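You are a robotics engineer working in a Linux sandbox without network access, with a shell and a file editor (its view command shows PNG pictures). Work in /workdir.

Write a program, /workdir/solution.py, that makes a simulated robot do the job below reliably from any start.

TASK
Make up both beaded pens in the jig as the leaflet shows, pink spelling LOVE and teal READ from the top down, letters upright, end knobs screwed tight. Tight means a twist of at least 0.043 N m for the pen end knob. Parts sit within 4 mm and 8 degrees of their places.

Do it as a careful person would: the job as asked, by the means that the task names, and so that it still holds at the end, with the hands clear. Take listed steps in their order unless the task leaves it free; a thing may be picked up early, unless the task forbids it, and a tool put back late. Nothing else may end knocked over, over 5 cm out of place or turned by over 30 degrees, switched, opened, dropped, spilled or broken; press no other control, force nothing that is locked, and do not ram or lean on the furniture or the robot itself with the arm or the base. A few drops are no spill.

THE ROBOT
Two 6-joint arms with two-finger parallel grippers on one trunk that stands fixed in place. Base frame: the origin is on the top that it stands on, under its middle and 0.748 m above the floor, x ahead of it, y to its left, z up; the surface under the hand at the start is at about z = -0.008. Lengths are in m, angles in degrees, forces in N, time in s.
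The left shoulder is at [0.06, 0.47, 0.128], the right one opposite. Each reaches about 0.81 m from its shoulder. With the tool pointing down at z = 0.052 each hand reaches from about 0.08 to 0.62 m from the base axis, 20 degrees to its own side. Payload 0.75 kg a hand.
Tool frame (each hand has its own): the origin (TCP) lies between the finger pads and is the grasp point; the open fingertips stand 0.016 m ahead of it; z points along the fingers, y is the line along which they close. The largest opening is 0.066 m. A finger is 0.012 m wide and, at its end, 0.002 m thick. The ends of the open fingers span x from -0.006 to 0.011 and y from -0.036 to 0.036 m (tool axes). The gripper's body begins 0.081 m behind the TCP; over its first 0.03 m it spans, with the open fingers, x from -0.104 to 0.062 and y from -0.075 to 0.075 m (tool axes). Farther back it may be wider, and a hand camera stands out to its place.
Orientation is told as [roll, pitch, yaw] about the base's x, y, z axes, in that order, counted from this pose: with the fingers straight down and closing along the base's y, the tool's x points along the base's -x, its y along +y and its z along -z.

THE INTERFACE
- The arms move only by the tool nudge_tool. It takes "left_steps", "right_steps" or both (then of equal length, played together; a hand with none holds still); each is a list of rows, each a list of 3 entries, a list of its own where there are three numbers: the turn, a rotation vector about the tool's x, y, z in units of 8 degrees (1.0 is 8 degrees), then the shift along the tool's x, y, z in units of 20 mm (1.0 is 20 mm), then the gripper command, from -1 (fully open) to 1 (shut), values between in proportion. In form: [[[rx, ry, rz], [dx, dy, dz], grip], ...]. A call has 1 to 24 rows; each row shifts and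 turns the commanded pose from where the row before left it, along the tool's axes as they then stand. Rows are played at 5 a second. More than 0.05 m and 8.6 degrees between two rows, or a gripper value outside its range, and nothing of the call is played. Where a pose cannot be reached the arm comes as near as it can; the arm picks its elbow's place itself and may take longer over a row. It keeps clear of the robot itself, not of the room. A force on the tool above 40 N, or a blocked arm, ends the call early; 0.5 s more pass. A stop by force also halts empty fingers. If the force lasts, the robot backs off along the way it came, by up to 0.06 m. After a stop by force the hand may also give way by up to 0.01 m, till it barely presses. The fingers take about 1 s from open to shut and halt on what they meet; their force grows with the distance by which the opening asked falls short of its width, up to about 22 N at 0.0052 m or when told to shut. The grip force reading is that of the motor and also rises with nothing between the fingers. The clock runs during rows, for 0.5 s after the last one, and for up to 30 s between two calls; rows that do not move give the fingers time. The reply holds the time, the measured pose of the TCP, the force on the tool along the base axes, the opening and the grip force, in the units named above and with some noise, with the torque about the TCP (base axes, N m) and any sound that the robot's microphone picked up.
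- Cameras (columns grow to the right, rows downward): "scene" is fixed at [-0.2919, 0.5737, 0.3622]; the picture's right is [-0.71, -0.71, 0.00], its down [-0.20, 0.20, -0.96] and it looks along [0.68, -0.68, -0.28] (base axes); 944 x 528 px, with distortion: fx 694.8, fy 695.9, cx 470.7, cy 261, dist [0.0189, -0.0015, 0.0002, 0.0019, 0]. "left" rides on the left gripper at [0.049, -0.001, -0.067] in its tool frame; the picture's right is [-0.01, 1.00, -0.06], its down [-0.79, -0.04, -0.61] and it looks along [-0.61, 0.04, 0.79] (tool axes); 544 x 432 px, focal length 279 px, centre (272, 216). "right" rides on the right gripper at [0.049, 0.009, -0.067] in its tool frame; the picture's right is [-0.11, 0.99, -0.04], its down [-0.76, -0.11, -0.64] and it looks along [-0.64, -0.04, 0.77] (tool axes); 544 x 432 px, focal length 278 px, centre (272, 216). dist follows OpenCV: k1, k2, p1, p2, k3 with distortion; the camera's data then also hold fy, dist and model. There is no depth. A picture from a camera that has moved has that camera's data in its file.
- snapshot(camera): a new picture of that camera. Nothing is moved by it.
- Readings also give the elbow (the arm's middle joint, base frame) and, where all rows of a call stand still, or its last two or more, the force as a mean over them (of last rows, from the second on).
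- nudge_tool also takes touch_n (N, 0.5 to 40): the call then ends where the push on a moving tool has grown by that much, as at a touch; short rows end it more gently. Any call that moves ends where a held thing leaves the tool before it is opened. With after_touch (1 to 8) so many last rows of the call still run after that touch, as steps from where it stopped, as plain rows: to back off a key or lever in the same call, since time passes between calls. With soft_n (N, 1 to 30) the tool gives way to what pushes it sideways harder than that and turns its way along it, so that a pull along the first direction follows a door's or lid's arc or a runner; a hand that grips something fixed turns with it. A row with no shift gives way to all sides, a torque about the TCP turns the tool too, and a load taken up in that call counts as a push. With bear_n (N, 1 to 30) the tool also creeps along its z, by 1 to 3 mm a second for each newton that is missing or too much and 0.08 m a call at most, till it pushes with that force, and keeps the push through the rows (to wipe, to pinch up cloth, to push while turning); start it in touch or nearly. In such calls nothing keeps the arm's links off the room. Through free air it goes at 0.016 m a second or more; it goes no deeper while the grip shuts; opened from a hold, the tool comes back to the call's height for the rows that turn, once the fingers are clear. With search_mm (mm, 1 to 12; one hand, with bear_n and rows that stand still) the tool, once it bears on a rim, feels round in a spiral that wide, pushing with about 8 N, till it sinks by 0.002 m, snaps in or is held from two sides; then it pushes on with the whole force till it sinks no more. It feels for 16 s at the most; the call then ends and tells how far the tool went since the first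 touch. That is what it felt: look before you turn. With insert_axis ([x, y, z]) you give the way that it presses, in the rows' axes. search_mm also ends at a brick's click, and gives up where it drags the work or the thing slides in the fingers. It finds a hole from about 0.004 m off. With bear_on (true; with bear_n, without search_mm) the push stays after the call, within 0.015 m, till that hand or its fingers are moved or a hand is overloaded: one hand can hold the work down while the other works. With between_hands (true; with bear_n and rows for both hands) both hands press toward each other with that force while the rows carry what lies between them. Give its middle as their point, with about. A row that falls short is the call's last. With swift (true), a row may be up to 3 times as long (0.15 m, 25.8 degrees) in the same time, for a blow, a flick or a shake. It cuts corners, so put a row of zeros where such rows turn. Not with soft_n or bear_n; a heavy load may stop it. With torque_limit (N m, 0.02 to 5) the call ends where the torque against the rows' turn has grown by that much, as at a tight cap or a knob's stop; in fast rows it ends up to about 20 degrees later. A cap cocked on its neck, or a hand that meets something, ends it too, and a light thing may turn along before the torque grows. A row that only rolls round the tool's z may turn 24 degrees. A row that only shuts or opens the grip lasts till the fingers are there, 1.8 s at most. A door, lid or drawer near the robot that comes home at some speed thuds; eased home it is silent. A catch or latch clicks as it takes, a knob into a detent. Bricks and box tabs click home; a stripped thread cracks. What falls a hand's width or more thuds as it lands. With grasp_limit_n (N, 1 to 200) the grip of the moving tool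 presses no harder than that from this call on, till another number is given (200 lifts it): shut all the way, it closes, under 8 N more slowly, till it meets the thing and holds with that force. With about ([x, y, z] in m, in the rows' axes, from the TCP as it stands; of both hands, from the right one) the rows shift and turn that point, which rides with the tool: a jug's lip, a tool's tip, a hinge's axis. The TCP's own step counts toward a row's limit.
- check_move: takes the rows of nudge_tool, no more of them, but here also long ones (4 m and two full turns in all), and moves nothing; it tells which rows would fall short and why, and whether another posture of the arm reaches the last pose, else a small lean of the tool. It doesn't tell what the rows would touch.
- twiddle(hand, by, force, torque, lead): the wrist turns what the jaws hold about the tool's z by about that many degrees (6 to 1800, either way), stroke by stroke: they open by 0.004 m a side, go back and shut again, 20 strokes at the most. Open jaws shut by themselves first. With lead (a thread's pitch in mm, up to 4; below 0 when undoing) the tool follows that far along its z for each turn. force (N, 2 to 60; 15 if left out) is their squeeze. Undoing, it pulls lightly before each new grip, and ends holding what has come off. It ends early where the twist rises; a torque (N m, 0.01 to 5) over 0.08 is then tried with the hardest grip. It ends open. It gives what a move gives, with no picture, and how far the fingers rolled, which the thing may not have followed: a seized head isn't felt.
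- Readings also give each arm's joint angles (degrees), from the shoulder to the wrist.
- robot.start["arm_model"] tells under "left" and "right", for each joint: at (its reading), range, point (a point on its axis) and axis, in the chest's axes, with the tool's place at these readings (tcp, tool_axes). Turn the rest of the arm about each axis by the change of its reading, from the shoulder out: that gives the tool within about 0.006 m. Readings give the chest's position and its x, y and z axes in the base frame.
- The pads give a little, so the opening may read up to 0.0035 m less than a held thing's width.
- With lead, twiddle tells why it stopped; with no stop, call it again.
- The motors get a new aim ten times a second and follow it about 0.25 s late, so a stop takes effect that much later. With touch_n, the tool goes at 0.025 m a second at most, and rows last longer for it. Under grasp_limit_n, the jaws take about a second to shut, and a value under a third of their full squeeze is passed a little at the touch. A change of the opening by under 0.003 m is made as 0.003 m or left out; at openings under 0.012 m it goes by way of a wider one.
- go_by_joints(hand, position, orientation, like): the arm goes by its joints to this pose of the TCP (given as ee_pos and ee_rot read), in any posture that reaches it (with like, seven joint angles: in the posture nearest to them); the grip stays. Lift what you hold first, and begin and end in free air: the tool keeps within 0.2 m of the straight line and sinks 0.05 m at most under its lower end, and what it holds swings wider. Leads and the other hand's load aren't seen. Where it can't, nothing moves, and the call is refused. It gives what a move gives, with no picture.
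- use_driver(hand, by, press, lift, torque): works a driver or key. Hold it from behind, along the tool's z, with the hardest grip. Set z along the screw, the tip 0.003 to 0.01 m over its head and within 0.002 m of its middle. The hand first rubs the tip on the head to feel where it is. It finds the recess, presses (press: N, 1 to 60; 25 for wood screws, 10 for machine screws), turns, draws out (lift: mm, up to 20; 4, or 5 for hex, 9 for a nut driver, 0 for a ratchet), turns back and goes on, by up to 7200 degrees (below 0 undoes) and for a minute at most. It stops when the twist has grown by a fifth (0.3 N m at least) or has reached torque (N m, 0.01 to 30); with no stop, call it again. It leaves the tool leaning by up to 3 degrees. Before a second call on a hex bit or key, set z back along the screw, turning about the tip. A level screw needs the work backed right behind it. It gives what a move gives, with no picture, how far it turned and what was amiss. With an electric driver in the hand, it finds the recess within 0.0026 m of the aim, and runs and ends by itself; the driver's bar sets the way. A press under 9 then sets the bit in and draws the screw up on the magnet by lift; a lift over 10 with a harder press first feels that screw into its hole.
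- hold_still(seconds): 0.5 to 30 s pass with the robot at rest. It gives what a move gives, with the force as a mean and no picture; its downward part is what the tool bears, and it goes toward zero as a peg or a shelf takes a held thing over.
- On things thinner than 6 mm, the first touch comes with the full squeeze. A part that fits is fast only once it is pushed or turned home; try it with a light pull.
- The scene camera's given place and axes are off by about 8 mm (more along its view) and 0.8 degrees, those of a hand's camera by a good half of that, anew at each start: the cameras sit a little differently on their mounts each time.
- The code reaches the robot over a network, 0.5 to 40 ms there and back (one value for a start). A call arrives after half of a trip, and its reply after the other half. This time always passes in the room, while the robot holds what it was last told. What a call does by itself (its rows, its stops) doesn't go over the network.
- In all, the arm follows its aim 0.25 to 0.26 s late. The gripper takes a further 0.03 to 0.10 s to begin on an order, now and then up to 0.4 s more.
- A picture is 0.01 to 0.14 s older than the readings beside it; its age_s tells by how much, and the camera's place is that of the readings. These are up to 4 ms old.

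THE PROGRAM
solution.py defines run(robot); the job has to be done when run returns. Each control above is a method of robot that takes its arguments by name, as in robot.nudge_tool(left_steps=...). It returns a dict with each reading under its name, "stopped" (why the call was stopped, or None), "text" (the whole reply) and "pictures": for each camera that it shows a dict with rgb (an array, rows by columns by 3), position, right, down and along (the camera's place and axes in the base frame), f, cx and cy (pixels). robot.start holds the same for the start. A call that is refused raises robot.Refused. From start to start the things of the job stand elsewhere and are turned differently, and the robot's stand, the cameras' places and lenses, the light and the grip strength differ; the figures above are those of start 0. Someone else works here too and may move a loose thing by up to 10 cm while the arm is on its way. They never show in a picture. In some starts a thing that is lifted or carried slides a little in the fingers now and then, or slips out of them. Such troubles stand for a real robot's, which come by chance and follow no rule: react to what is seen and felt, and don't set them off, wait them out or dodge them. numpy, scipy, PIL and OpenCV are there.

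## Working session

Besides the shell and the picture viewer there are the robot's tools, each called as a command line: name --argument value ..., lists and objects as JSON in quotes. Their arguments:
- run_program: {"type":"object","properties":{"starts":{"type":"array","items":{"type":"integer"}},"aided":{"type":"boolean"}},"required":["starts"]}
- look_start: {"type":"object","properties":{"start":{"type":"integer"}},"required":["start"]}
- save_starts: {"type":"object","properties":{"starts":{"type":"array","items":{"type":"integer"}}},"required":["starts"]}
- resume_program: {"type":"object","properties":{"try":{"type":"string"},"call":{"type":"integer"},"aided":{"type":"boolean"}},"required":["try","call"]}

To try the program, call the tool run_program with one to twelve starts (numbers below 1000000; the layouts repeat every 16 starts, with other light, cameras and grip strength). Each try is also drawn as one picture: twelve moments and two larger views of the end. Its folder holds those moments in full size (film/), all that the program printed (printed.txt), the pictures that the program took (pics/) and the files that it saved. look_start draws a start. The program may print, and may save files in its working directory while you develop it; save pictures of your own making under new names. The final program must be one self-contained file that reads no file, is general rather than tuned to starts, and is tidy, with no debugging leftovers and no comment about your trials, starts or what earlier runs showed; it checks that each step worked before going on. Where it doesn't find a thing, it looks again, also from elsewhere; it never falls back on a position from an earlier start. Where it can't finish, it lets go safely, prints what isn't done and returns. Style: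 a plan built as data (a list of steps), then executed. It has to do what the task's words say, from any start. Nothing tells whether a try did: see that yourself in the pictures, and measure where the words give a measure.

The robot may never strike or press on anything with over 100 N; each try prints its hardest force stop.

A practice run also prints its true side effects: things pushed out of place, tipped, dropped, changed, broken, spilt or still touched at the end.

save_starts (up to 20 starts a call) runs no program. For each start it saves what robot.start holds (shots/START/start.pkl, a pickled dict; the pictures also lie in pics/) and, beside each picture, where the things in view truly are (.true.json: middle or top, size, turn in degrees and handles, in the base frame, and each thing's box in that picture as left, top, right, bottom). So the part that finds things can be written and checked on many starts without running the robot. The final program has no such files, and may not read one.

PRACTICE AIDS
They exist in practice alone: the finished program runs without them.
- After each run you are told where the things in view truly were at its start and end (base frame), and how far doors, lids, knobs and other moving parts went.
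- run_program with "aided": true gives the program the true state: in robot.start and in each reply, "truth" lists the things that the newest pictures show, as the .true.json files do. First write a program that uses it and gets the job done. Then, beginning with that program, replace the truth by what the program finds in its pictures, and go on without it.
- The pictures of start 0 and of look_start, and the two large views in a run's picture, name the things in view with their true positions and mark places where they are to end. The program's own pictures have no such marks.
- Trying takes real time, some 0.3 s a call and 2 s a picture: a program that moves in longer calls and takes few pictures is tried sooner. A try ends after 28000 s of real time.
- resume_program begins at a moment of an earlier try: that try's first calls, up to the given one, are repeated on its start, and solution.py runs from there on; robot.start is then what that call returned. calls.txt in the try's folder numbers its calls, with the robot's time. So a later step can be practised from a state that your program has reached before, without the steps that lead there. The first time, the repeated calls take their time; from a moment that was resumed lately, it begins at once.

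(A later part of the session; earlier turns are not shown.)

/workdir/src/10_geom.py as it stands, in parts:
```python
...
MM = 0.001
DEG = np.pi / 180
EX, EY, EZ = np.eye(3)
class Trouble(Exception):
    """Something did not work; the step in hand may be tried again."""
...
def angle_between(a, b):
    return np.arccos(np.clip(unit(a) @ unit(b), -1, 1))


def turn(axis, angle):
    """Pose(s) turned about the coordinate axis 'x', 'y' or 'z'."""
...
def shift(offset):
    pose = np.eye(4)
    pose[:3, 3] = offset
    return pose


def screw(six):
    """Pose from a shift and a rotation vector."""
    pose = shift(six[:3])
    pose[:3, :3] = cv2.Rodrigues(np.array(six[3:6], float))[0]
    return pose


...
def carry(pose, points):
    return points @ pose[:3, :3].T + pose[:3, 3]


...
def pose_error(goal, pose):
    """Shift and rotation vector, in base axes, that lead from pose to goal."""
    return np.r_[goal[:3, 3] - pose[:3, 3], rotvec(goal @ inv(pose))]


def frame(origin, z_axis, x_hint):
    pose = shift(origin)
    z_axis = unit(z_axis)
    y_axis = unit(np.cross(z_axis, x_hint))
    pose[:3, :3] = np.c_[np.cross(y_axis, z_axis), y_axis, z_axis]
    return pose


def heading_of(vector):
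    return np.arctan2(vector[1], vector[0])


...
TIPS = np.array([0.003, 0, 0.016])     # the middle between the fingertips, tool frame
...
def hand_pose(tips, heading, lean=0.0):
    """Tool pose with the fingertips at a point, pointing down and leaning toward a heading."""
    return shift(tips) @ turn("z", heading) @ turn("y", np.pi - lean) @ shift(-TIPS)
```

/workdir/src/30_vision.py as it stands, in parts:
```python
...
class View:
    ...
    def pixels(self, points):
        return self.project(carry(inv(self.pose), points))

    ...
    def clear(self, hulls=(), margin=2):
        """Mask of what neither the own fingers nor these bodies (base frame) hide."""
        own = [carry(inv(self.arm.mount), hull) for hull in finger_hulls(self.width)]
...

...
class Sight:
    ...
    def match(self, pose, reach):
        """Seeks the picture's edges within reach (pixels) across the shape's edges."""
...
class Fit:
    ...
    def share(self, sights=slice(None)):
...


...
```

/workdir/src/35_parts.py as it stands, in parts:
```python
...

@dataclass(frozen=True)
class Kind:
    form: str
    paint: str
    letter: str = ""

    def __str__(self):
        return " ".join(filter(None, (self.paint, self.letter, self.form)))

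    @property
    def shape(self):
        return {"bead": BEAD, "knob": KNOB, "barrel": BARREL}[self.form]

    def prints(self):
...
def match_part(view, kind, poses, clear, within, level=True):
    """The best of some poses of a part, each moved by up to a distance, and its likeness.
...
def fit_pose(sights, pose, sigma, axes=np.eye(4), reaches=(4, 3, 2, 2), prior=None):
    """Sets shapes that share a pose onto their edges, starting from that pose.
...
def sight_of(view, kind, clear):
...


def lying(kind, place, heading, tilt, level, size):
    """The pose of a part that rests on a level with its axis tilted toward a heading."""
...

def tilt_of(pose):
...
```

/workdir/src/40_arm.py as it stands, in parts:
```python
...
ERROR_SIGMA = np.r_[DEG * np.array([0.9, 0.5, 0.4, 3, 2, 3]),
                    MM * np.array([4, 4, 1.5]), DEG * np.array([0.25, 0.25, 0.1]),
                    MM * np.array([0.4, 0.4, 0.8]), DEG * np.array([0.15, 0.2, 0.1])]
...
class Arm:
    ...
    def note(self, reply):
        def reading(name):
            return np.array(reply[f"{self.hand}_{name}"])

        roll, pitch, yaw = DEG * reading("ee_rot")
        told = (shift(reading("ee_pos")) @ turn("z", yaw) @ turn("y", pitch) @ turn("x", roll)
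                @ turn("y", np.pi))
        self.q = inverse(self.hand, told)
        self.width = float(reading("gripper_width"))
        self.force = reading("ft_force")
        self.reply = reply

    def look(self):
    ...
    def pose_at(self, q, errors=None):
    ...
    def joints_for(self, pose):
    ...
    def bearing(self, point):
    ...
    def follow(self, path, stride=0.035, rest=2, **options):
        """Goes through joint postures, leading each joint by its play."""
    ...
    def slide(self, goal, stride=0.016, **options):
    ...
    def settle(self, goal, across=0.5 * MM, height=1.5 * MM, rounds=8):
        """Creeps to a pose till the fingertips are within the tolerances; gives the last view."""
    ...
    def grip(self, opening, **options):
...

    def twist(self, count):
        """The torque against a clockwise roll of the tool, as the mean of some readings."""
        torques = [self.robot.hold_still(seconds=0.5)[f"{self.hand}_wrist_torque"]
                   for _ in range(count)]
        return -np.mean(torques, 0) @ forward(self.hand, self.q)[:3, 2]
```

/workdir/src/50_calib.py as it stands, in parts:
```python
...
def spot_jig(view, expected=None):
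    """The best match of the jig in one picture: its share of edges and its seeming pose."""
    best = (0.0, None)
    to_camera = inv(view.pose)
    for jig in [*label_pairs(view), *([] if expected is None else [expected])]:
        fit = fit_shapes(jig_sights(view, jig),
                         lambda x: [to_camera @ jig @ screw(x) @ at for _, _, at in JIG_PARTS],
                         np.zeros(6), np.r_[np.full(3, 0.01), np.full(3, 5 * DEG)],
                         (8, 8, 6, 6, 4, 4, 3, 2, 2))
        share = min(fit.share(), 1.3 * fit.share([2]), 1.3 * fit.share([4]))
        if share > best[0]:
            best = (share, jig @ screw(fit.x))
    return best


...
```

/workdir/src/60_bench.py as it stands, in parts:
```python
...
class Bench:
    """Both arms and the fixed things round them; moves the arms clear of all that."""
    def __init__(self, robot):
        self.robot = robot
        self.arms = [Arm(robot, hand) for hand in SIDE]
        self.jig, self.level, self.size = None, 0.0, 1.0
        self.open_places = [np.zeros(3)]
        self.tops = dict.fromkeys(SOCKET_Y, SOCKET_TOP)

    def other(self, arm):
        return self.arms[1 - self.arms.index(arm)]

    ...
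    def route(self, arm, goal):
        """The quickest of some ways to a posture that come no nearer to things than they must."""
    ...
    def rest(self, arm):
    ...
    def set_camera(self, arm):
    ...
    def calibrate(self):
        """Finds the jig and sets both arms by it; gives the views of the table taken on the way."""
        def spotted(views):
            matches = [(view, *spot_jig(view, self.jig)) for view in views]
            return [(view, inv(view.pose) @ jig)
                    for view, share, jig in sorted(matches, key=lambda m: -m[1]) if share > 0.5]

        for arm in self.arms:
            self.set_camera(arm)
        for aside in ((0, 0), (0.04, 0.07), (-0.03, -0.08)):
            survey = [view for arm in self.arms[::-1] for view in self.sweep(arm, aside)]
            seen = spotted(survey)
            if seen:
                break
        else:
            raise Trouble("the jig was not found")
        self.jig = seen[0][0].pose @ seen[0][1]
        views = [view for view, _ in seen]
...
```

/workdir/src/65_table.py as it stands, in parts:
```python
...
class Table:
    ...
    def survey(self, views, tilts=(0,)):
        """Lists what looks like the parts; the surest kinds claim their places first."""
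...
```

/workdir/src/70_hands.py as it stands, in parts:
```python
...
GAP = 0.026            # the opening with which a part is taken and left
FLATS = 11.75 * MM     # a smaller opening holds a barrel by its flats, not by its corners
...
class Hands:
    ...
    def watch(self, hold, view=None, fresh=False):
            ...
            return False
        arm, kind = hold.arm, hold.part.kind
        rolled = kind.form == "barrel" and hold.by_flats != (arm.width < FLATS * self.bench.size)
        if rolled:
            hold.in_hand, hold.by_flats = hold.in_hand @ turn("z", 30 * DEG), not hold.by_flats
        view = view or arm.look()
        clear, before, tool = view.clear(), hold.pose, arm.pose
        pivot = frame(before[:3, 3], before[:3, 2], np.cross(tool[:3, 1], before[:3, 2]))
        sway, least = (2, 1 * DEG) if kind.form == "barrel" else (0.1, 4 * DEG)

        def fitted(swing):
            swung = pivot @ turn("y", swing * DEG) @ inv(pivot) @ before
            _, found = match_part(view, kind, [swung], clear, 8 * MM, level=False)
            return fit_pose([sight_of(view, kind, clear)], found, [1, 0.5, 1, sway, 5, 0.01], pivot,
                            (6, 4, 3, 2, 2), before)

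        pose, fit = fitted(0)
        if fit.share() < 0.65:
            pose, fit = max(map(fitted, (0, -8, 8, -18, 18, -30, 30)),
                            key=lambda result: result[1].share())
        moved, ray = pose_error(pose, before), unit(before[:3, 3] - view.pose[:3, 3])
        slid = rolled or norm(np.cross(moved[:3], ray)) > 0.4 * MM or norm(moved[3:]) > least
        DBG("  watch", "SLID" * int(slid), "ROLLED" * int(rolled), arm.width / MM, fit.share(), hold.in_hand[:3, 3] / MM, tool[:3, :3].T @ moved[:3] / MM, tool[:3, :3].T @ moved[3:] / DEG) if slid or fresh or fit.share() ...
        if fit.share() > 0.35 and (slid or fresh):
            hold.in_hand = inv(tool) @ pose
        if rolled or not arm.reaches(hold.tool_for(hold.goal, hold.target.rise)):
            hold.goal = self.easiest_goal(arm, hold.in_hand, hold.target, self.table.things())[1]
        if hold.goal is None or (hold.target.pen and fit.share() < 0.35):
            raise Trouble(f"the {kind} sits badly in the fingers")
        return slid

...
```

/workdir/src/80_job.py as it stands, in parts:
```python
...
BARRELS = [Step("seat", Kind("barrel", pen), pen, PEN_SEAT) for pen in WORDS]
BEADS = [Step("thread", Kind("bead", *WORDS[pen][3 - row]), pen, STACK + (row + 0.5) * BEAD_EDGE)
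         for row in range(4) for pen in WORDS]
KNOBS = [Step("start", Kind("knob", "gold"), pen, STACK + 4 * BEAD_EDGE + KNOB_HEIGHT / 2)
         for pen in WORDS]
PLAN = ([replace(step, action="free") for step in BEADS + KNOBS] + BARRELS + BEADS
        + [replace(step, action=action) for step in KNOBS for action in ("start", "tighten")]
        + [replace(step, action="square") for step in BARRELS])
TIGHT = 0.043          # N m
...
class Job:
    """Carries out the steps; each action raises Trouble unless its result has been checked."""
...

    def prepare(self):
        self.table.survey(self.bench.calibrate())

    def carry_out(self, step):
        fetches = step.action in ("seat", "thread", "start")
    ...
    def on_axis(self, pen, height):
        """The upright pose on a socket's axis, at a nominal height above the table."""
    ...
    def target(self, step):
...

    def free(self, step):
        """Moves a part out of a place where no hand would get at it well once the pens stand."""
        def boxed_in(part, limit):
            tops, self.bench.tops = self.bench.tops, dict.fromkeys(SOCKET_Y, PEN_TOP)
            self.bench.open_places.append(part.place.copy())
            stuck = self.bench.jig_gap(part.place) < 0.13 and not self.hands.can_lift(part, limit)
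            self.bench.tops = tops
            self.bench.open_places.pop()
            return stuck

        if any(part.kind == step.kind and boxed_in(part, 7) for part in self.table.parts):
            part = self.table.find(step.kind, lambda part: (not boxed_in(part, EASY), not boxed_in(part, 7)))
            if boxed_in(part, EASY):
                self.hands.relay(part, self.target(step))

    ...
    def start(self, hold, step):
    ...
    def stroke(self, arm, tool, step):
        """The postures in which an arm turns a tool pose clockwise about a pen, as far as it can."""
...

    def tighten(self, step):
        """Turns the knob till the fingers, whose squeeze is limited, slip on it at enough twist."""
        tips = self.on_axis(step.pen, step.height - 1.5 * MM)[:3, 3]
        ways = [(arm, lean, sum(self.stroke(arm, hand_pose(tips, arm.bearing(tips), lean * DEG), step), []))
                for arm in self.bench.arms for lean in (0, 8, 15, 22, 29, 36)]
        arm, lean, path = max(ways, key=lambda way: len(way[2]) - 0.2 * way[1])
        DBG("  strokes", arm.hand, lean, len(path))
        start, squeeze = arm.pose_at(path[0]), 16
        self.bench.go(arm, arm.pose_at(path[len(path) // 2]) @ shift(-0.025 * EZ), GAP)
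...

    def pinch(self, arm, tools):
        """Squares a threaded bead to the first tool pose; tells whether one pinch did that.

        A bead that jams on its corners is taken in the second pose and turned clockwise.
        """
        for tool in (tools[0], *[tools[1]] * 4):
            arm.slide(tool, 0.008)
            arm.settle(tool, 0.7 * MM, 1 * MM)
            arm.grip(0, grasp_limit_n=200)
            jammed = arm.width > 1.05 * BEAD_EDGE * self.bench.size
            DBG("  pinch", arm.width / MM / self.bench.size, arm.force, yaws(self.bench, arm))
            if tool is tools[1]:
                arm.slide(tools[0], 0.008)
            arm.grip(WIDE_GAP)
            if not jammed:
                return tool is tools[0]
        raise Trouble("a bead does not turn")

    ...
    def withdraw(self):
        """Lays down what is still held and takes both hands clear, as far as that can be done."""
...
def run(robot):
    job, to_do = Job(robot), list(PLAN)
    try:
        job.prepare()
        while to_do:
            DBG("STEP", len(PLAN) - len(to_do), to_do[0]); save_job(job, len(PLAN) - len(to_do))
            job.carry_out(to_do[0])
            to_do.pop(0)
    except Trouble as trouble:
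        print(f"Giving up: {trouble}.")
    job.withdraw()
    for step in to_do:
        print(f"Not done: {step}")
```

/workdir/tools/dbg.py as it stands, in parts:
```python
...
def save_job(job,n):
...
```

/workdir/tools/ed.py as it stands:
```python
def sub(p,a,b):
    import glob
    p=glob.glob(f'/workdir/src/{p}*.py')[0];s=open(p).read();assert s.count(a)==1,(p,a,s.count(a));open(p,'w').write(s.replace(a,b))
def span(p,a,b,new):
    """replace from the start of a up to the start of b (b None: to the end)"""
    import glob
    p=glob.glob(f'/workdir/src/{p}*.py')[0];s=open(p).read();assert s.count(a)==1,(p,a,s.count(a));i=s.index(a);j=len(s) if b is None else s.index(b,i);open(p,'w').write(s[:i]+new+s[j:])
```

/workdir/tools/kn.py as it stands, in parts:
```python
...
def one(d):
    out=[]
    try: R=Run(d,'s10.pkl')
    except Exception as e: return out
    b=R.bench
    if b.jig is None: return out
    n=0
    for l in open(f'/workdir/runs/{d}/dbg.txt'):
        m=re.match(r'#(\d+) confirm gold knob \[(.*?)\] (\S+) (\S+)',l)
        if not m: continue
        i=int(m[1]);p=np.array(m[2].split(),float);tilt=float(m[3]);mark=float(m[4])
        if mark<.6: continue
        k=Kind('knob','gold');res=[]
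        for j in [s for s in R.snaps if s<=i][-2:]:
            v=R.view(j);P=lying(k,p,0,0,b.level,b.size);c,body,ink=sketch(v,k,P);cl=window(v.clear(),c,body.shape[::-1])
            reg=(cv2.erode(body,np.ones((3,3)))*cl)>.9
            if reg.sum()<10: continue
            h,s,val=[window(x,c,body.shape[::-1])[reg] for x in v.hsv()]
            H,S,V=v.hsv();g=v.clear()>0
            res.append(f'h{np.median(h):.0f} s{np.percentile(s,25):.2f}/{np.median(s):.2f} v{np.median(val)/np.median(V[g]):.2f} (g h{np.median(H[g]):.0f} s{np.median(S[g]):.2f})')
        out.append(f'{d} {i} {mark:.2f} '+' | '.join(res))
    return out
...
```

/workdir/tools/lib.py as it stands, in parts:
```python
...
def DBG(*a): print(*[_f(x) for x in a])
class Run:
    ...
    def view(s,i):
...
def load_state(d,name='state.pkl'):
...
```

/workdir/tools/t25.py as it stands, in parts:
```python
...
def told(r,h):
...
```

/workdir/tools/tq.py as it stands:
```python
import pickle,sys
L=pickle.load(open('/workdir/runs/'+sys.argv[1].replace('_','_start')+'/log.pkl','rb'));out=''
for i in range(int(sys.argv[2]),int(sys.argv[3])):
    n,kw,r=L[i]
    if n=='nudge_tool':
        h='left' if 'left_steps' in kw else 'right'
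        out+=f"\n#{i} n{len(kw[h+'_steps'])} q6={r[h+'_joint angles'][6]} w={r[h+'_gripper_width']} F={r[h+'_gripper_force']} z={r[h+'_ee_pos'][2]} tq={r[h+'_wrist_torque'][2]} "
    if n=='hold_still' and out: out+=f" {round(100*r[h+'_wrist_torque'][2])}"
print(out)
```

```bash
cd /workdir && cat exp/e11.py; cat runs/027_start4/dbg.txt runs/027_start4/printed.txt 2>/dev/null | cut -c1-220 | head -60; python tools/tq.py 035_29 1090 1100;  python tools/tq.py 035_29 1355 1380; python tools/tq.py 035_29 3903 3930
```

```text
def run(robot):
    b,tb,st=restore(robot,'024_start4');a=b.arms[1]
    tips=b.socket('teal',.167)
    def at(q5): 
        p=hand_pose(tips,a.bearing(tips)-q5);return p
    def tr():
        k=[t for t in TR('knob') if t['centre'][2]>.1];p=TR('teal');bl=TR('blue')
        return [(t['centre'],t['yaw'],t['tilt']) for t in k],[t['yaw'] for t in p+bl]
    DBG(tips,carry(a.pose,TIPS))
    for lim in (10,15,200,200):
        a.grip(.024)
        a.send([np.r_[0,0,(-100*DEG-a.q[5])/14,0,0,0]]*14)
        a.settle(at(-100*DEG),1*MM,1*MM);DBG('open',tr());a.grip(0,grasp_limit_n=lim);DBG(lim,a.width*1000,a.reply['right_gripper_force'])
        tq=[];ys=[]
        for i in range(12):
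            a.follow([a.joints_for(at((-90+10*i)*DEG))]);tq.append(a.reply['right_wrist_torque'][2])
            extra=[k for k in a.reply if not k.startswith(('left','right','chest')) and k not in('stopped','text','clock','truth','pictures')]
            if extra: DBG([(k,a.reply[k]) for k in extra])
            if i%2: a.look();ys.append((tr()[0][0][1]-tr()[1][0],(carry(a.pose,TIPS)-tips)/MM))
        DBG(np.mean(tq),tq,a.force,a.width,a.reply['right_gripper_force'],tr());DBG(ys)
        DBG('rest',[robot.hold_still(seconds=.5)['right_wrist_torque'][2] for _ in range(10)])
        for tl in (.04,.07,.1):
            r=robot.nudge_tool(right_steps=[[[0,0,.5],[0,0,0],1]]*6,torque_limit=tl);a.note(r);DBG(tl,r['right_wrist_torque'][2])
    a.grip(.024);a.look();DBG(tr())
    DBG('free',[robot.hold_still(seconds=.5)['right_wrist_torque'][2] for _ in range(10)])
    DBG('free',[robot.hold_still(seconds=3)['right_wrist_torque'][2] for _ in range(6)])
#2 [0.354 -0.169 0.155] [0.357 -0.168 0.158]
#9 open ((((0.35 -0.17 0.157) -101. 1)) (83. -10.))
#10 10 14.4 9.1
#28 0.051 (0.08 0.05 0.07 0.04 0.01 0.06 0.05 0.02 0.03 0.07 0.1 0.03) [1.4 0.2 -1.4] 0.015 10.7 ((((0.352 -0.169 0.157) -111. 0)) (74. -19.))
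#28 ((-184. [0.149 1.008 0.445]) (-185. [0.121 -0.645 0.198]) (-184. [-0.169 0.587 0.011]) (-185. [-0.07 -0.338 -0.163]) (-184. [-0.514 -0.184 -0.492]) (-185. [-0.183 -0.026 -0.323]))
#38 rest (0.08 0.07 0.01 0.05 0.05 0.04 0.05 0.06 0.04 0.08)
#39 0.04 0.08
#40 0.07 0.04
#41 0.1 0.04
#50 open ((((0.353 -0.167 0.157) -104. 1)) (81. -13.))
#51 15 14.1 12.2
#69 0.071 (0.04 0.07 0.09 0.04 0.02 0.1 0.1 0.08 0.06 0.08 0.11 0.06) [-1.6 -1. -0.1] 0.015 14.2 ((((0.352 -0.169 0.157) -113. 0)) (72. -21.))
#69 ((-186. [0.439 0.396 0.535]) (-186. [-0.457 -0.614 -0.348]) (-186. [0.096 0.249 0.57]) (-186. [-0.29 0.41 0.164]) (-185. [0.074 -0.087 0.23]) (-185. [0.197 -0.203 0.036]))
#79 rest (0.08 0.05 0.06 0.05 0.09 0.05 0.09 0.05 0.07 0.12)
#80 0.04 0.06
#81 0.07 0.08
#82 0.1 0.1
#89 open ((((0.353 -0.168 0.157) -104. 1)) (81. -13.))
#90 200 13.8 33.4
#108 0.067 (0.07 0.14 0.17 0.15 0.12 0.05 0.13 0.09 -0.08 -0.07 -0.01 0.04) [-1. 0.5 5.2] 0.014 33. ((((0.351 -0.169 0.157) -168. 0)) (17. -77.))
#108 ((-186. [-0.43 0.45 0.314]) (-186. [-0.128 0.108 0.243]) (-186. [-0.41 -0.648 0.072]) (-186. [0.251 0.298 0.016]) (-186. [0.138 0.017 0.08]) (-185. [-0.12 0.241 0.134]))
#118 rest (-0.02 0. 0. 0.03 -0.02 -0.01 0.03 0.02 -0.02 0.02)
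#119 STOP nudge_tool stopped in row 3 (right hand): the torque grew by the amount asked; the commanded pose is now the measured one
#119 0.04 0.01
#120 STOP nudge_tool stopped in row 3 (right hand): the torque grew by the amount asked; the commanded pose is now the measured one
#120 0.07 -0.03
#121 STOP nudge_tool stopped in row 3 (right hand): the torque grew by the amount asked; the commanded pose is now the measured one
#121 0.1 0.02
#130 open ((((0.351 -0.169 0.157) -169. 0)) (17. -77.))
#131 200 14.4 32.9
#149 0.088 (0.07 0.07 0.11 0.14 0.13 0.11 0.08 0.18 0.15 0.11 0.02 -0.11) [-1.4 -1.1 2.1] 0.014 32.8 ((((0.351 -0.169 0.157) 160. 0)) (-15. -110.))
#149 ((-185. [0.289 0.031 0.613]) (174. [0.198 0.404 1.414]) (174. [0.007 -0.148 1.274]) (174. [0.099 0.9 1.105]) (174. [0.037 0.363 0.428]) (175. [-0.4 -0.142 -0.301]))
#159 rest (-0.08 -0.08 -0.09 -0.1 -0.05 -0.08 -0.08 -0.1 -0.1 -0.06)
#160 STOP nudge_tool stopped in row 6 (right hand): the torque grew by the amount asked; the commanded pose is now the measured one
#160 0.04 -0.03
#161 STOP nudge_tool stopped in row 4 (right hand): the torque grew by the amount asked; the commanded pose is now the measured one
#161 0.07 -0.03
#162 STOP nudge_tool stopped in row 4 (right hand): the torque grew by the amount asked; the commanded pose is now the measured one
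#162 0.1 -0.03
#164 ((((0.352 -0.169 0.157) 132. 0)) (-42. -137.))
#174 free (0.03 0.01 0.01 -0.02 -0.03 0. 0.01 -0.04 0.01 0.03)
#180 free (0. 0.01 0.03 -0.01 0.01 0.)

#1094 n13 q6=-84.1 w=0.0149 F=15.0 z=0.1706 tq=0.04  2 10 0 3
#1099 n2 q6=-84.1 w=0.0259 F=0.0 z=0.1725 tq=0.01 

#1356 n3 q6=81.9 w=0.0257 F=0.1 z=0.1865 tq=-0.02 
#1358 n3 q6=81.8 w=0.0257 F=0.1 z=0.1854 tq=-0.03 
#1360 n2 q6=81.8 w=0.0152 F=21.5 z=0.1853 tq=-0.04 
#1361 n10 q6=26.3 w=0.0154 F=22.3 z=0.1809 tq=0.11  8 9 7 7 6 7 4 7 5 6 5 6
#1374 n2 q6=25.6 w=0.0262 F=0.0 z=0.1807 tq=0.0 
#1375 n11 q6=81.9 w=0.0262 F=0.0 z=0.1835 tq=-0.04 
#1377 n3 q6=81.9 w=0.0262 F=0.0 z=0.1862 tq=-0.04 
#1379 n3 q6=81.8 w=0.0262 F=0.0 z=0.1853 tq=0.04 

#3907 n13 q6=163.7 w=0.015 F=15.7 z=0.1781 tq=0.05  -1 2 2 3
#3912 n2 q6=163.7 w=0.026 F=0.1 z=0.1768 tq=-0.03 
#3913 n24 q6=3.1 w=0.026 F=0.0 z=0.1808 tq=-0.01 
#3914 n24 q6=-157.9 w=0.026 F=0.1 z=0.1784 tq=-0.04 
#3915 n1 q6=-157.9 w=0.026 F=0.0 z=0.1784 tq=0.0 
#3917 n2 q6=-157.9 w=0.0152 F=15.4 z=0.1784 tq=0.02 
#3918 n14 q6=-74.1 w=0.0152 F=15.1 z=0.1809 tq=0.0  2 1 -2 -3
#3923 n15 q6=9.9 w=0.0151 F=14.7 z=0.1781 tq=-0.02  2 2 2 1
#3928 n13 q6=86.4 w=0.015 F=14.7 z=0.1779 tq=0.01  1
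```

```bash
cd /workdir && grep -n "STEP 1[12]" runs/035_start17/dbg.txt; awk '/STEP 11/,/STEP 12/' runs/035_start17/dbg.txt | cut -c1-230; awk '/STEP 15/,/STEP 16/' runs/035_start17/dbg.txt | cut -c1-200; echo; awk '/STEP 4 /,/STEP 5/' runs/035_start21/dbg.txt | cut -c1-200
```

```text
31:#145 STEP 11 seat the teal barrel (teal pen)
58:#249 STEP 12 thread the white E bead (pink pen)
#145 STEP 11 seat the teal barrel (teal pen)
#149   examine teal barrel 90 [0.327 -0.061 0.015] 0.903 0.687 0.798
#149 confirm teal barrel [0.327 -0.061 0.015] 89.924 0.798
#149 take teal barrel right 0.027 [44.98 26.324 98.514 40.461 47.608 90.429] [-20.254 12.76 127.836 55.685 79.618 -143.403] 5.843
#153   close in 0.951 [0.328 -0.061 0.015]
#158   close in 0.952 [0.328 -0.061 0.015]
#166   watch   12.7 0.683 [4.245 0. 13.23] [-0.171 -0.073 -0.159] [-0.142 0.276 0.247]
#169   watch SLID  12.7 0.636 [4.074 -0.073 13.07] [-1.159 0.272 -1.045] [-0.296 11.363 0.357]
#171   watch SLID  12.7 0.656 [2.914 0.198 12.025] [0.761 -0.057 0.83] [0.111 -7.504 -0.18]
#173   watch SLID  12.7 0.687 [3.676 0.141 12.855] [1.029 -0.114 3.205] [0.074 -6.579 -0.135]
#175   watch SLID  12.7 0.695 [4.705 0.028 16.06] [-2.159 0.021 -1.147] [-0.015 1.911 0.016]
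#182   lower 23.9/0.0/0 19.0/1.0/0 15.5/0.8/5 15.4/0.5/18
#182 TROUBLE seat the teal barrel (teal pen) it does not go into its socket
#191   lower 7.2/0.0/0 4.8/0.3/-0 2.3/0.2/-0 0.4/0.3/0
#197   check 0.059 True [-0.361 -5.376 -2.831]
#199   check 0. True [-1.028 -1.037 -1.514]
#201   check 0. True [0.626 -2.346 -2.542]
#203   check 0. True [-4.171 2.409 1.762]
#206   check 0. True [-5.809 -1.606 -6.224]
#210   examine teal barrel 90 [0.201 -0.078 0.002] 0.965 0.603 0.816
#210 confirm teal barrel [0.201 -0.078 0.002] 89.582 0.816
#210 take teal barrel right 0.027 [79.942 37.9 79.641 -16.539 85.555 -34.506] [-20.12 12.584 127.798 55.479 79.449 -143.175] 7.101
#213   close in 0.949 [0.201 -0.079 0.003]
#218   close in 0.952 [0.201 -0.079 0.003]
#230   watch SLID  12.7 0.682 [4.363 0. 14.49] [-0.2 -0.027 -0.548] [0.008 -0.397 -0.011]
#243   lower 23.8/0.0/0 18.3/1.1/0 13.9/1.0/0 9.5/0.6/3 3.7/0.5/0 0.9/0.6/2 0.3/0.4/2
#249   check 0.89 True [-1.204 -0.376 -3.303]
#249 STEP 12 thread the white E bead (pink pen)
#444 STEP 15 thread the yellow A bead (teal pen)
#448   examine yellow A bead 0 [0.231 -0.449 0.005] 0.863 0.754 0.871
#448 confirm yellow A bead [0.231 -0.449 0.005] 0.008 0.871
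#448 take yellow A bead right 0.027 [31.045 -7.608 147.949 -21.494 56.487 142.329] [19.035 -24.961 134.537 -6.889 46.239 21.215] 4.469
#452   close in 0.922 [0.23 -0.449 0.005]
#457   close in 0.928 [0.23 -0.449 0.005]
#465   watch   14.5 0.807 [3.957 0. 15.893] [-0.554 -0.026 0.352] [-0.002 1.148 0.004]
#466 STOP nudge_tool stopped in row 12 (right hand): the held thing left the tool; the commanded pose is now the measured one
#466 TROUBLE thread the yellow A bead (teal pen) stopped in row 12 (right hand): the held thing left the tool; the commanded pose is now the measured one
#470   check 0.272 False [2.836 -4.691 5.678]
#472   check 0.23 False [-3.954 -3.146 -6.328]
#474   check 0.237 False [-4.204 1.803 -5.736]
#476   check 0.287 False [-7.239 0.621 -5.348]
#479   check 0.368 False [2.169 4.059 -3.16]
#483   examine yellow A bead 0 [0.222 -0.325 0.005] 0.569 0.757 0.512
#483   examine yellow A bead 90 [0.222 -0.325 0.005] 0.843 0.773 0.798
#487   examine yellow A bead 0 [0.222 -0.324 0.005] 0.51 0.663 0.42
#487   examine yellow A bead 90 [0.222 -0.324 0.005] 0.761 0.622 0.813
#487 confirm yellow A bead [0.222 -0.324 0.005] 90.003 0.813
#487 take yellow A bead right 0.027 [33.737 -1.665 137.395 12.917 56.104 -150.248] [-24.692 13.925 125.451 61.359 95.16 35.69] 7.24
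#491   close in 0.924 [0.223 -0.325 0.005]
#496   close in 0.923 [0.223 -0.325 0.005]
#506   watch   14.5 0.771 [2.83 0. 16.511] [0.137 -0.099 0.416] [-0.001 0.329 -0.001]
#514   rod [-0.7 -0.1 0.1] 0.556
#528   lower 9.0/0.0/0 6.4/1.3/-0 4.8/0.7/-0 2.9/0.4/-0 0.6/0.2/-0 0.3/0.1/1
#537   lower 46.4/0.0/0 40.6/0.4/-1 35.4/0.9/-1 29.2/0.5/-1 23.5/0.8/-1 17.7/0.3/-0 11.8/0.3/-1 6.0/1.3/-1 0.6/2.1/-2
#543   check 0.796 True [-0.361 0.034 -0.937]
#543 STEP 16 thread the orange O bead (pink pen)

#88 STEP 4 free the orange O bead (pink pen)
#94   examine orange O bead 0 [0.418 -0.179 0.007] 0.879 0.873 0.861
#94   examine orange O bead 180 [0.418 -0.179 0.007] 0.881 0.873 0.838
#94 confirm orange O bead [0.418 -0.179 0.007] 0.006 0.861
#94 take orange O bead right 0.026 [43.104 22.596 101.279 -12.535 43.359 48.42] [75.186 18.825 107.421 5.635 38.791 -15.811] 4.688
#97 TROUBLE free the orange O bead (pink pen) the orange O bead is no longer where it was
#102   examine orange O bead 0 [0.445 -0.261 0.008] 0.898 0.799 0.865
#102   examine orange O bead 180 [0.445 -0.261 0.008] 0.898 0.799 0.844
#106   examine orange O bead 0 [0.445 -0.262 0.007] 0.866 0.832 0.85
#106   examine orange O bead 180 [0.445 -0.262 0.007] 0.865 0.832 0.825
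#106 confirm orange O bead [0.445 -0.262 0.007] 0.004 0.85
#106 STEP 5 free the white E bead (teal pen)
```

```bash
cd /workdir && cat > /tmp/t.py <<'EOF'
exec(open('/workdir/tools/lib.py').read())
R,b,tb=load_state('035_start17','s11.pkl')
for i in [s for s in R.snaps if 160<s<184]:
    v=R.view(i);P=v.arm.pose
    for t in v.truth:
        if 'teal pen' in t['name']: DBG(i,carry(inv(P),np.array(t['centre']))/MM,t['tilt'],t['yaw'],angle_between(P[:3,2],-EZ)/DEG)
EOF
python /tmp/t.py; python tools/s.py 3 1 035_17:166,169,171,173,175,178
```

```text
162 [-15.518 1.052 1.999] 90 -104. 32.251
166 [-15.543 0.521 1.762] 90 -142. 32.147
169 [-21.658 -3.728 3.239] 4 86. 61.361
171 [-20.64 -3.65 3.615] 14 86. 71.256
173 [-21.304 -3.833 3.58] 7 86. 64.369
175 [-22.413 -3.487 3.182] 0 86. 57.563
177 [-21.93 -3.689 2.816] 2 86. 59.206
179 [-21.944 -3.729 3.183] 2 86. 59.654
```

View /workdir/v/a.png

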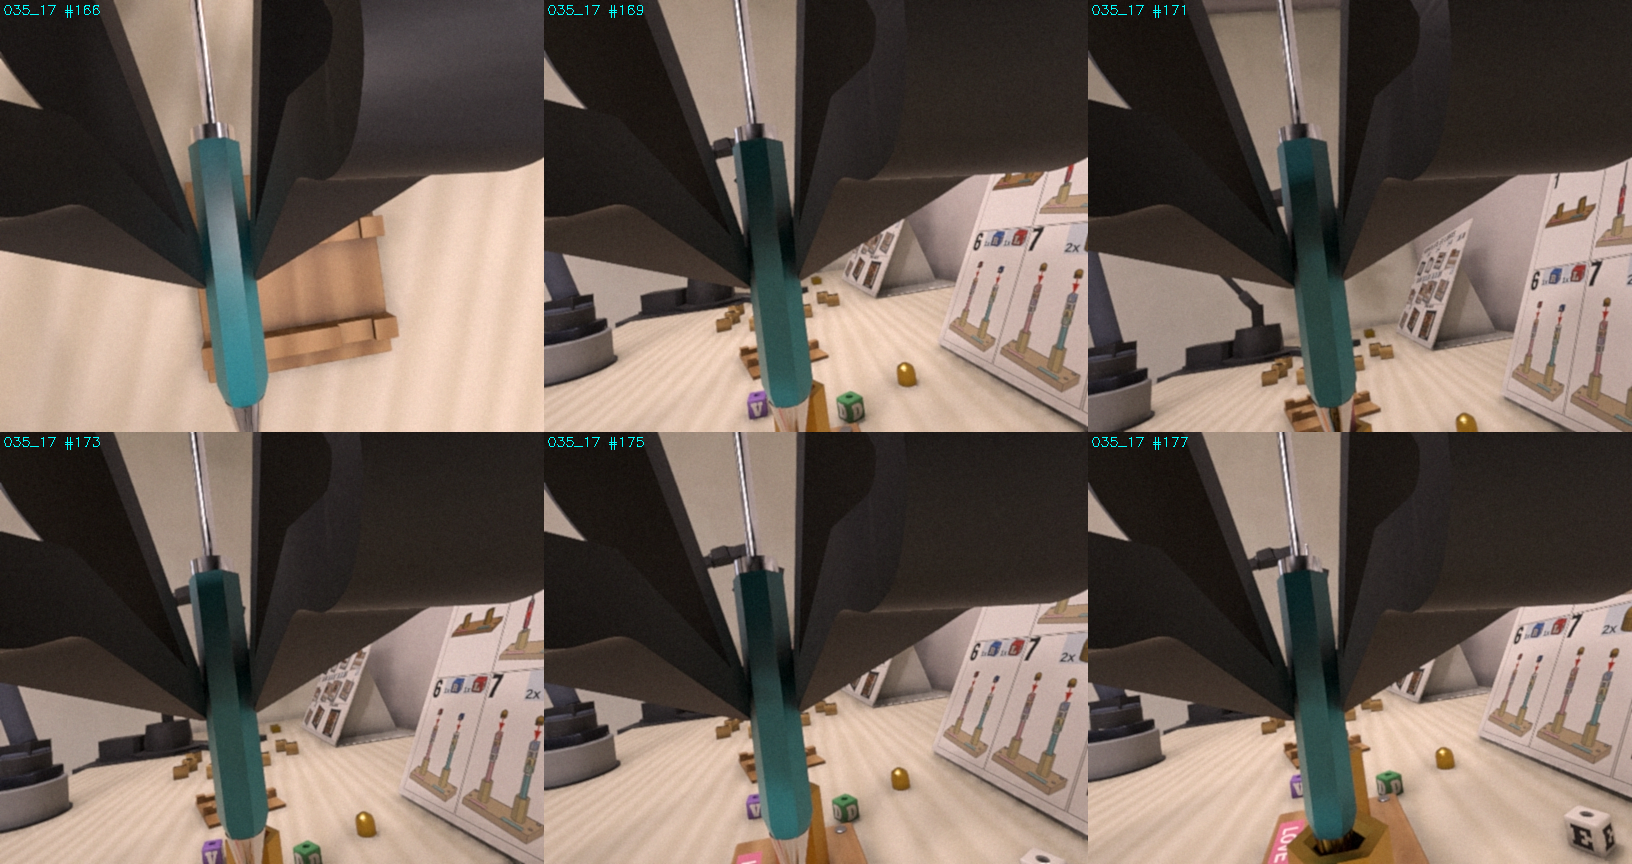

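```bash
cd /workdir && cat > tools/t32.py <<'EOF'
# replay of barrel holds: pixel motion of the ends vs. reported swing
exec(open('/workdir/tools/lib.py').read())
import re
for d in sys.argv[1:]:
    d=d.replace('_','_start')
    if not os.path.exists(f'/workdir/runs/{d}/s10.pkl'): continue
    R,b,tb=load_state(d,'s10.pkl');L=open(f'/workdir/runs/{d}/dbg.txt').read().splitlines()
    for n,l in enumerate(L):
        m=re.match(r'#(\d+) take (\w+) barrel',l)
        if not m: continue
        w=[x for x in L[n:n+5] if ' watch ' in x]
        if not w: continue
        i0=int(w[0].split()[0][1:]);pos=np.array(re.search(r'\[(.*?)\]',w[0])[1].split(),float)*MM;k=Kind('barrel',m[2]);v=R.view(i0);T=v.arm.pose
        ax=-T[:3,0]*[1,1,0]
        def fit(v,ih):
            T=v.arm.pose;before=T@ih;pivot=frame(before[:3,3],before[:3,2],np.cross(T[:3,1],before[:3,2]));clear=v.clear()
            _,found=match_part(v,k,[before],clear,8*MM,level=False)
            pose,f=fit_pose([sight_of(v,k,clear)],found,[1,.5,1,2,5,.01],pivot,(6,4,3,2,2),before)
            _,f0=fit_pose([sight_of(v,k,clear)],before,[.01]*6,pivot,(2,))
            ends=np.outer([-.034,.033],EZ);dp=norm(v.pixels(carry(pose,ends))-v.pixels(carry(before,ends)),axis=1)
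            return inv(T)@pose,f.share(),f0.share(),dp,(T[:3,:3].T@pose_error(pose,before)[3:])[1]/DEG
        P=lying(k,np.zeros(3),heading_of(ax),90*DEG,0,b.size);P[:3,3]=carry(T,pos)
        if v.width<FLATS*b.size: P=P@turn('z',30*DEG)
        ih=fit(v,fit(v,inv(T)@P)[0])[0];out=[]
        for i in [s for s in R.snaps if s>i0][:7]:
            v=R.view(i)
            if not .009<v.width<.016: break
            _,s,s0,dp,sw=fit(v,ih);t=[t for t in v.truth if m[2]+' pen' in t['name']]
            out.append(f"{dp.max():.1f}px/{sw:.0f}/{100*(s-s0):.0f}"+(f"/e{tilt_of(v.arm.pose@ih)/DEG-t[0]['tilt']:.0f}" if t else ''))
        print(d[:4]+d[9:],m[2],i0,*out)
EOF
python tools/t32.py $(ls runs | grep "^03[045]" | sed 's/start//')
```

```text
030_0 pink 165 0.3px/0/1/e1 0.3px/1/1/e-1 0.3px/1/-0/e-1 0.3px/1/3/e-1 0.4px/1/1/e-1 0.4px/1/3/e-1
030_0 teal 207 0.3px/0/0/e-1 0.1px/-0/0/e-1 0.1px/-0/-0/e-2 0.1px/-0/0/e-2 0.2px/-0/0/e-2 0.2px/0/0/e-2 0.9px/0/3/e-2
030_11 pink 168 0.4px/-1/3/e-1 0.6px/-1/5/e-1 0.5px/-1/5/e-1 0.3px/0/1/e0
030_11 teal 207 0.3px/-0/1/e-1 0.3px/-0/1/e-1 0.3px/0/1/e-1 0.3px/0/1/e-2 0.4px/0/2/e-1 0.4px/1/2/e-1 0.3px/-0/2/e-1
030_14 pink 131 0.6px/-0/1/e-2 0.4px/-0/1/e-0 0.5px/-1/2/e-0 0.5px/-1/1/e-0 0.5px/-1/1/e2
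030_14 teal 182 0.8px/-1/6/e-3 1.0px/-2/8/e-1 0.9px/-2/8/e-1 0.9px/-1/9/e0
030_3 pink 142 0.3px/1/1/e0 0.2px/1/0/e-1 0.2px/1/1/e-1 0.2px/1/0/e-1 0.4px/0/2/e-1
030_3 teal 191 0.6px/-1/4/e-1 0.7px/-1/6/e-1 0.8px/-1/8/e0 0.9px/-1/10/e-0 0.9px/-1/10/e-0 1.1px/-2/13/e0 1.1px/-1/13/e0
030_4 pink 205 0.6px/0/3/e-1 0.5px/0/1/e0 0.5px/1/2/e0 0.6px/0/1/e0
030_4 teal 245 0.5px/0/1/e-1 0.4px/0/1/e0 0.5px/0/-0/e0 0.6px/-1/2/e-0 0.5px/-0/-1/e-1 0.3px/0/1/e-1 1.3px/1/4/e-1
030_5 pink 165 0.4px/-1/0/e-0 0.6px/-1/2/e-2 0.6px/-2/1/e-2 0.6px/-2/2/e-2 0.5px/-1/1/e-2 0.6px/-1/4/e-2
030_5 teal 213 0.4px/-1/2/e-0 0.4px/-1/2/e-2 0.3px/-1/1/e-2 0.3px/-0/1/e-1 0.3px/-1/2/e-2 0.3px/-1/1/e-2 0.4px/-1/2/e-2
030_7 pink 114 0.5px/-0/3/e-1 0.5px/-0/3/e-2 0.5px/-0/3/e-2 0.5px/-1/2/e-0
030_7 teal 150 0.5px/0/1/e-0 0.5px/-0/1/e-1 0.4px/-0/0/e-1 0.4px/0/0/e-2
030_8 pink 154 0.5px/0/0/e1 0.3px/-0/0/e2 0.3px/0/0/e1 0.3px/-0/0/e1 0.3px/-0/0/e1 1.6px/-0/3/e1
030_8 teal 202 4.1px/-2/36/e1 4.2px/-2/36/e1 4.1px/-2/37/e1 4.1px/-2/39/e0 5.7px/-3/45/e2
030_8 teal 275 0.2px/-0/-0/e-1 0.2px/-0/0/e-1 0.2px/0/-0/e-1 0.3px/0/-0/e0 0.5px/-0/-0/e-0
034_0 pink 209 0.4px/1/2/e0 0.5px/1/2/e0 0.4px/1/2/e-0
034_0 teal 256 0.2px/-0/0/e-1 0.3px/0/-1/e-1 0.2px/-0/-1/e-2 0.3px/-0/0/e-1 0.3px/0/0/e-1 0.3px/0/1/e-1 0.2px/0/-0/e-1
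034_10 pink 127 0.9px/-2/7/e-1 0.4px/-0/2/e1 0.3px/0/2/e0 0.3px/0/1/e1 0.4px/-0/4/e0 0.5px/-1/3/e1 0.6px/-1/2/e1
034_10 teal 174 0.3px/-1/2/e1 0.3px/-1/1/e-2 0.2px/-0/0/e-2 0.4px/-1/1/e-2
034_12 pink 148 0.7px/1/5/e0 0.7px/1/4/e-0 0.7px/1/4/e0 0.8px/1/4/e0 0.6px/1/3/e0
034_12 teal 189 0.3px/1/1/e-1 0.2px/1/-0/e-1 0.3px/0/2/e-1 0.2px/0/1/e-1 0.2px/0/1/e-1 0.3px/0/-0/e-1 0.3px/1/0/e-1
034_2 pink 120 0.3px/1/1/e-0 0.5px/-1/6/e-1 0.4px/1/1/e-1 0.6px/1/1/e-1 0.6px/1/1/e-1 0.5px/1/2/e-1
034_2 teal 161 0.1px/0/-0/e-2 0.4px/0/1/e-2 0.6px/1/-1/e-1 1.1px/1/1/e-1 0.5px/1/2/e-1 0.5px/1/2/e-2
034_3 pink 145 4.0px/0/28/e-1 3.7px/1/37/e0 3.7px/-1/33/e-0 3.5px/1/37/e1
034_3 teal 185 0.2px/-0/0/e-1 0.2px/-0/1/e-1 0.2px/-1/-0/e-1
034_5 pink 263 0.6px/-1/2/e-1 0.6px/-1/2/e-1 0.6px/-1/2/e-0 0.6px/-1/2/e-1 0.7px/-1/4/e-1
034_5 teal 305 0.2px/-1/1/e-1 0.2px/-1/1/e-2 0.2px/-1/1/e-2 0.2px/-0/-0/e-2 0.1px/-0/-0/e-2 0.2px/-1/-1/e-2 0.3px/-1/2/e-2
034_6 pink 142 0.2px/0/1/e0 0.2px/0/0/e-1 0.1px/-0/0/e-1 0.1px/-0/0/e-1 0.2px/-0/0/e-0 0.1px/0/-0/e-1 0.5px/0/2/e0
034_6 teal 187 0.1px/0/0/e0 0.1px/0/-1/e-1 0.2px/-0/0/e-1 0.1px/0/0/e0
034_9 pink 120 0.6px/-0/7/e-1 0.3px/0/0/e-1 0.7px/-1/10/e-1 0.4px/-1/7/e-1 0.7px/-2/9/e-2 0.1px/0/-2/e-0 0.5px/0/2/e2
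034_9 teal 174 0.1px/0/0/e-0 0.1px/0/-0/e-1 0.1px/0/-0/e-1 0.2px/0/0/e-1 0.1px/0/0/e-1 0.2px/0/0/e-1 0.8px/1/4/e-0
035_17 pink 117 0.5px/1/2/e-2 0.7px/1/2/e-2 0.4px/1/2/e-2 0.3px/0/1/e-2 0.4px/1/1/e-2 0.4px/1/2/e-2 0.5px/1/1/e-2
035_17 teal 166 1.2px/1/7/e-3 1.1px/1/3/e-3 1.5px/1/7/e-3 1.3px/1/13/e3 1.4px/2/6/e-1 2.7px/3/22/e-1 1.6px/2/14/e2
035_17 teal 230 1.1px/0/-2/e-2 1.0px/0/1/e-3 1.9px/1/3/e-2
035_20 pink 230 0.1px/1/0/e-1 0.3px/0/1/e-1 0.3px/1/3/e-1 0.5px/1/4/e-1 0.8px/1/6/e-1
035_20 teal 272 0.1px/0/2/e-1 0.1px/0/0/e-1 0.2px/-0/0/e-1 0.1px/0/0/e-1 0.2px/-0/0/e-1 0.3px/0/1/e-1 0.2px/-0/1/e-1
035_21 pink 142 0.5px/-0/1/e-1 0.6px/-1/1/e-2 0.6px/-0/5/e-2 0.9px/-2/6/e-2 0.9px/-2/7/e-2
035_21 teal 186 0.4px/0/1/e-1 0.5px/1/4/e-0 0.4px/1/2/e-1 0.5px/-0/2/e0 0.6px/-0/3/e0 0.5px/1/3/e-1 0.7px/-1/1/e-2
035_26 pink 124 0.2px/0/1/e-0 0.3px/0/-0/e-1 0.2px/1/0/e-0 0.2px/0/0/e-0 0.2px/0/2/e0 0.4px/1/3/e0
035_26 teal 171 0.3px/-1/0/e0 0.2px/-1/1/e-1 0.3px/-1/0/e-1 0.3px/-0/-0/e-1 0.2px/-1/0/e-1 0.3px/-1/-0/e-1 0.4px/-1/4/e-1
035_27 pink 174 0.7px/1/5/e-1 0.7px/2/5/e-1 0.6px/0/4/e-1 0.6px/2/7/e-1
035_27 teal 215 0.2px/1/1/e-0 0.2px/0/0/e-2 0.4px/-0/1/e-0 0.2px/0/0/e-2
035_29 pink 145 0.5px/-1/4/e-1 0.6px/-1/5/e0 0.5px/-1/3/e0 0.5px/-1/4/e0 0.5px/-1/3/e0 0.5px/-1/6/e0 0.5px/-1/4/e0
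035_29 teal 199 0.5px/-1/2/e-2 0.3px/-1/0/e0 0.4px/-1/1/e-0 0.7px/-1/3/e0 0.7px/-1/2/e0 0.7px/-1/5/e-0 0.4px/-1/2/e-0
035_31 pink 121 0.7px/1/4/e-2 0.3px/0/2/e-2 0.6px/1/1/e-2 0.4px/0/1/e-1 0.2px/0/1/e-1
035_31 teal 165 0.4px/0/0/e-3 0.7px/0/2/e-2 0.2px/0/1/e-2 0.5px/0/1/e-2 0.4px/1/1/e-2
```

```bash
cd /workdir && cat > /tmp/e.py <<'EOF'
exec(open('/workdir/tools/ed.py').read())
# --- watch
span('70','        sway, least = ','        if fit.share() > 0.35 and','''        sway, least = (2, 2.0) if kind.form == "barrel" else (0.1, 1.4)

        def fitted(swing):
            swung = pivot @ turn("y", swing * DEG) @ inv(pivot) @ before
            _, found = match_part(view, kind, [swung], clear, 8 * MM, level=False)
            found, fit = fit_pose([sight_of(view, kind, clear)], found, [1, 0.5, 1, sway, 5, 0.01],
                                  pivot, (6, 4, 3, 2, 2), before)
            return fit.share() - 0.1 * bool(swing), found

        share, pose = fitted(0)
        if share < 0.65:
            share, pose = max(map(fitted, (0, -8, 8, -18, 18, -30, 30)), key=lambda fit: fit[0])
        ends = np.outer(np.percentile(kind.shape.corners[:, 2], (0, 100)), EZ)
        moved = norm(view.pixels(carry(pose, ends)) - view.pixels(carry(before, ends)), axis=1)
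        slid = rolled or moved.max() > least
        DBG("  watch", "SLID" * int(slid), "ROLLED" * int(rolled), arm.width / MM, share, hold.in_hand[:3, 3] / MM, moved, tool[:3, :3].T @ pose_error(pose, before)[:3] / MM, tool[:3, :3].T @ pose_error(pose, before)[3:] / DEG) if slid or fresh or share < 0.6 else 0
''')
sub('70','if fit.share() > 0.35 and','if share > 0.35 and')
sub('70','hold.target.pen and fit.share() < 0.35','hold.target.pen and share < 0.35')
# --- jig outliers
sub('50','''        if share > best[0]:
            best = (share, jig @ screw(fit.x))''','''        jig = jig @ screw(fit.x)
        near = jig[0, 3] < 0.52 if expected is None else norm((jig - expected)[:3, 3]) < 0.09
        if near and share > best[0]:
            best = (share, jig)''')
sub('50','''    """The best match of the jig in one picture: its share of edges and its seeming pose."""''',
'''    """The best match of the jig in one picture: its share of edges and its seeming pose.

    Its drawings on the leaflet seem to lie far off, and are passed over for that.
    """''')
sub('60','''        for arm in self.arms:
            self.set_camera(arm)
''','''        self.jig, self.level, self.size = None, 0.0, 1.0
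        for arm in self.arms:
            arm.errors = np.zeros_like(ERROR_SIGMA)
        for arm in self.arms:
            self.set_camera(arm)
''')
# --- twist
span('40','    def twist(self, count):',None,'')
s=open('/workdir/src/40_arm.py').read().rstrip()+'\n\n\n';open('/workdir/src/40_arm.py','w').write(s)
sub('40','''        self.reply = reply
''','''        self.twist = -reading("wrist_torque") @ told[:3, 2]     # against a clockwise roll
        self.reply = reply
''')
span('80','    def tighten(self, step):','    def pinch(','''    def wind(self, arm, path, squeeze=None):
        """Makes a stroke and comes back with open fingers; gives the twists felt on the way."""
        arm.settle(arm.pose_at(path[0]), 1 * MM, 1 * MM)
        if squeeze:
            arm.grip(0, grasp_limit_n=squeeze)
        twists = []
        for stretch in np.array_split(path[1:], len(path) // 2):
            arm.follow(stretch)
            twists.append(arm.twist)
        DBG("  wind", squeeze, np.mean(twists[1:]), *[round(100 * t) for t in twists], arm.force, (carry(arm.pose, TIPS) - carry(arm.pose_at(path[-1]), TIPS)) / MM)
        arm.grip(GAP)
        arm.follow(path[::-1])
        return twists[1:]

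    def tighten(self, step):
        """Turns the knob till the fingers, whose squeeze is limited, slip on it at enough twist."""
        tips, ways = self.on_axis(step.pen, step.height - 1.5 * MM)[:3, 3], []
        for arm, lean in itertools.product(self.bench.arms, (0, 8, 15, 22, 29, 36)):
            path = sum(self.stroke(arm, hand_pose(tips, arm.bearing(tips), lean * DEG), step), [])
            ways.append((len(path) - 0.2 * lean, arm, path))
        _, arm, path = max(ways, key=lambda way: way[0])
        DBG("  strokes", arm.hand, _, len(path))
        if len(path) < 6:
            raise Trouble("no hand can turn it")
        half = len(path) // 2
        self.bench.go(arm, arm.pose_at(path[half]) @ shift(-0.025 * EZ), GAP)
        arm.slide(arm.pose_at(path[half]), 0.008)
        arm.follow(path[half::-1])
        idle, twists = [], []
        while len(idle) < 20:
            idle += self.wind(arm, path)
        while len(twists) < 14 or np.mean(twists[-14:]) - np.mean(idle) < 1.25 * TIGHT:
            if len(twists) > 260:
                raise Trouble("it does not get tight")
            twists += self.wind(arm, path, 20 if len(twists) < 200 else 24)
        arm.follow(path[:half + 1])
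        arm.slide(arm.pose @ shift(-0.025 * EZ), 0.01)

''')
# --- survey as a step
span('80','@dataclass(frozen=True)\nclass Step','WORDS =','''@dataclass(frozen=True)
class Step:
    action: str
    kind: Kind = None
    pen: str = None
    height: float = None    # of the part's middle above the table when it is in place, nominal

    def __str__(self):
        what = {"survey": "table", "square": "beads"}.get(self.action, self.kind)
        return f"{self.action} the {what}" + (f" ({self.pen} pen)" if self.pen else "")


''')
sub('80','PLAN = ([replace(step, action="free") for step in BEADS + KNOBS] + BARRELS + BEADS','PLAN = ([Step("survey")]\n        + [replace(step, action="free") for step in BEADS + KNOBS]\n        + BARRELS + BEADS')
sub('80','''    def prepare(self):
        self.table.survey(self.bench.calibrate())

''','')
sub('80','''    def free(self, step):''','''    def survey(self, step):
        self.table.survey(self.bench.calibrate())

    def free(self, step):''')
sub('80','''        job.prepare()
''','')
EOF
python /tmp/e.py && tail -5 src/40_arm.py && cat > exp/e14.py <<'EOF'
def run(robot):
    job=Job(robot);b=job.bench;H=job.hands
    rng=np.random.default_rng(int(abs(robot.start['left_ee_pos'][0])*1e4))
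    armed=[0];_go=Bench.go
    def go(self,arm,pose,opening=None):
        if armed[0] and len(arm.load) and H.hold.target.pen:
            armed[0]-=1
            self.rest(self.other(arm));path=self.route(arm,arm.joints_for(pose));n=max(1,int(len(path)*min(rng.uniform(.4,1.2),1)))
            arm.follow(path[:n]);DBG('DROP',H.hold.part.kind,H.hold.pose[:3,3]);arm.grip(.024);arm.grip(0);raise Trouble('test drop')
        _go(self,arm,pose,opening)
    Bench.go=go
    n=[0]
    def do(step,drops=0):
        DBG('STEP',n[0],step);save_job(job,n[0]);n[0]+=1;armed[0]=drops
        try: job.carry_out(step)
        except Trouble as t: DBG('GAVEUP',t)
    global ATTEMPTS;ATTEMPTS=4
    do(PLAN[0])
    for s in BARRELS: do(s,1)
    for s in BEADS[:2]: do(s,1)
    ATTEMPTS=4;do(KNOBS[0],4)
    job.withdraw()
EOF
python tools/build.py exp/e14.py
```

```text
    def grip(self, opening, **options):
        self.opening = opening
        self.send([np.zeros(6)] * 2, **options)
```

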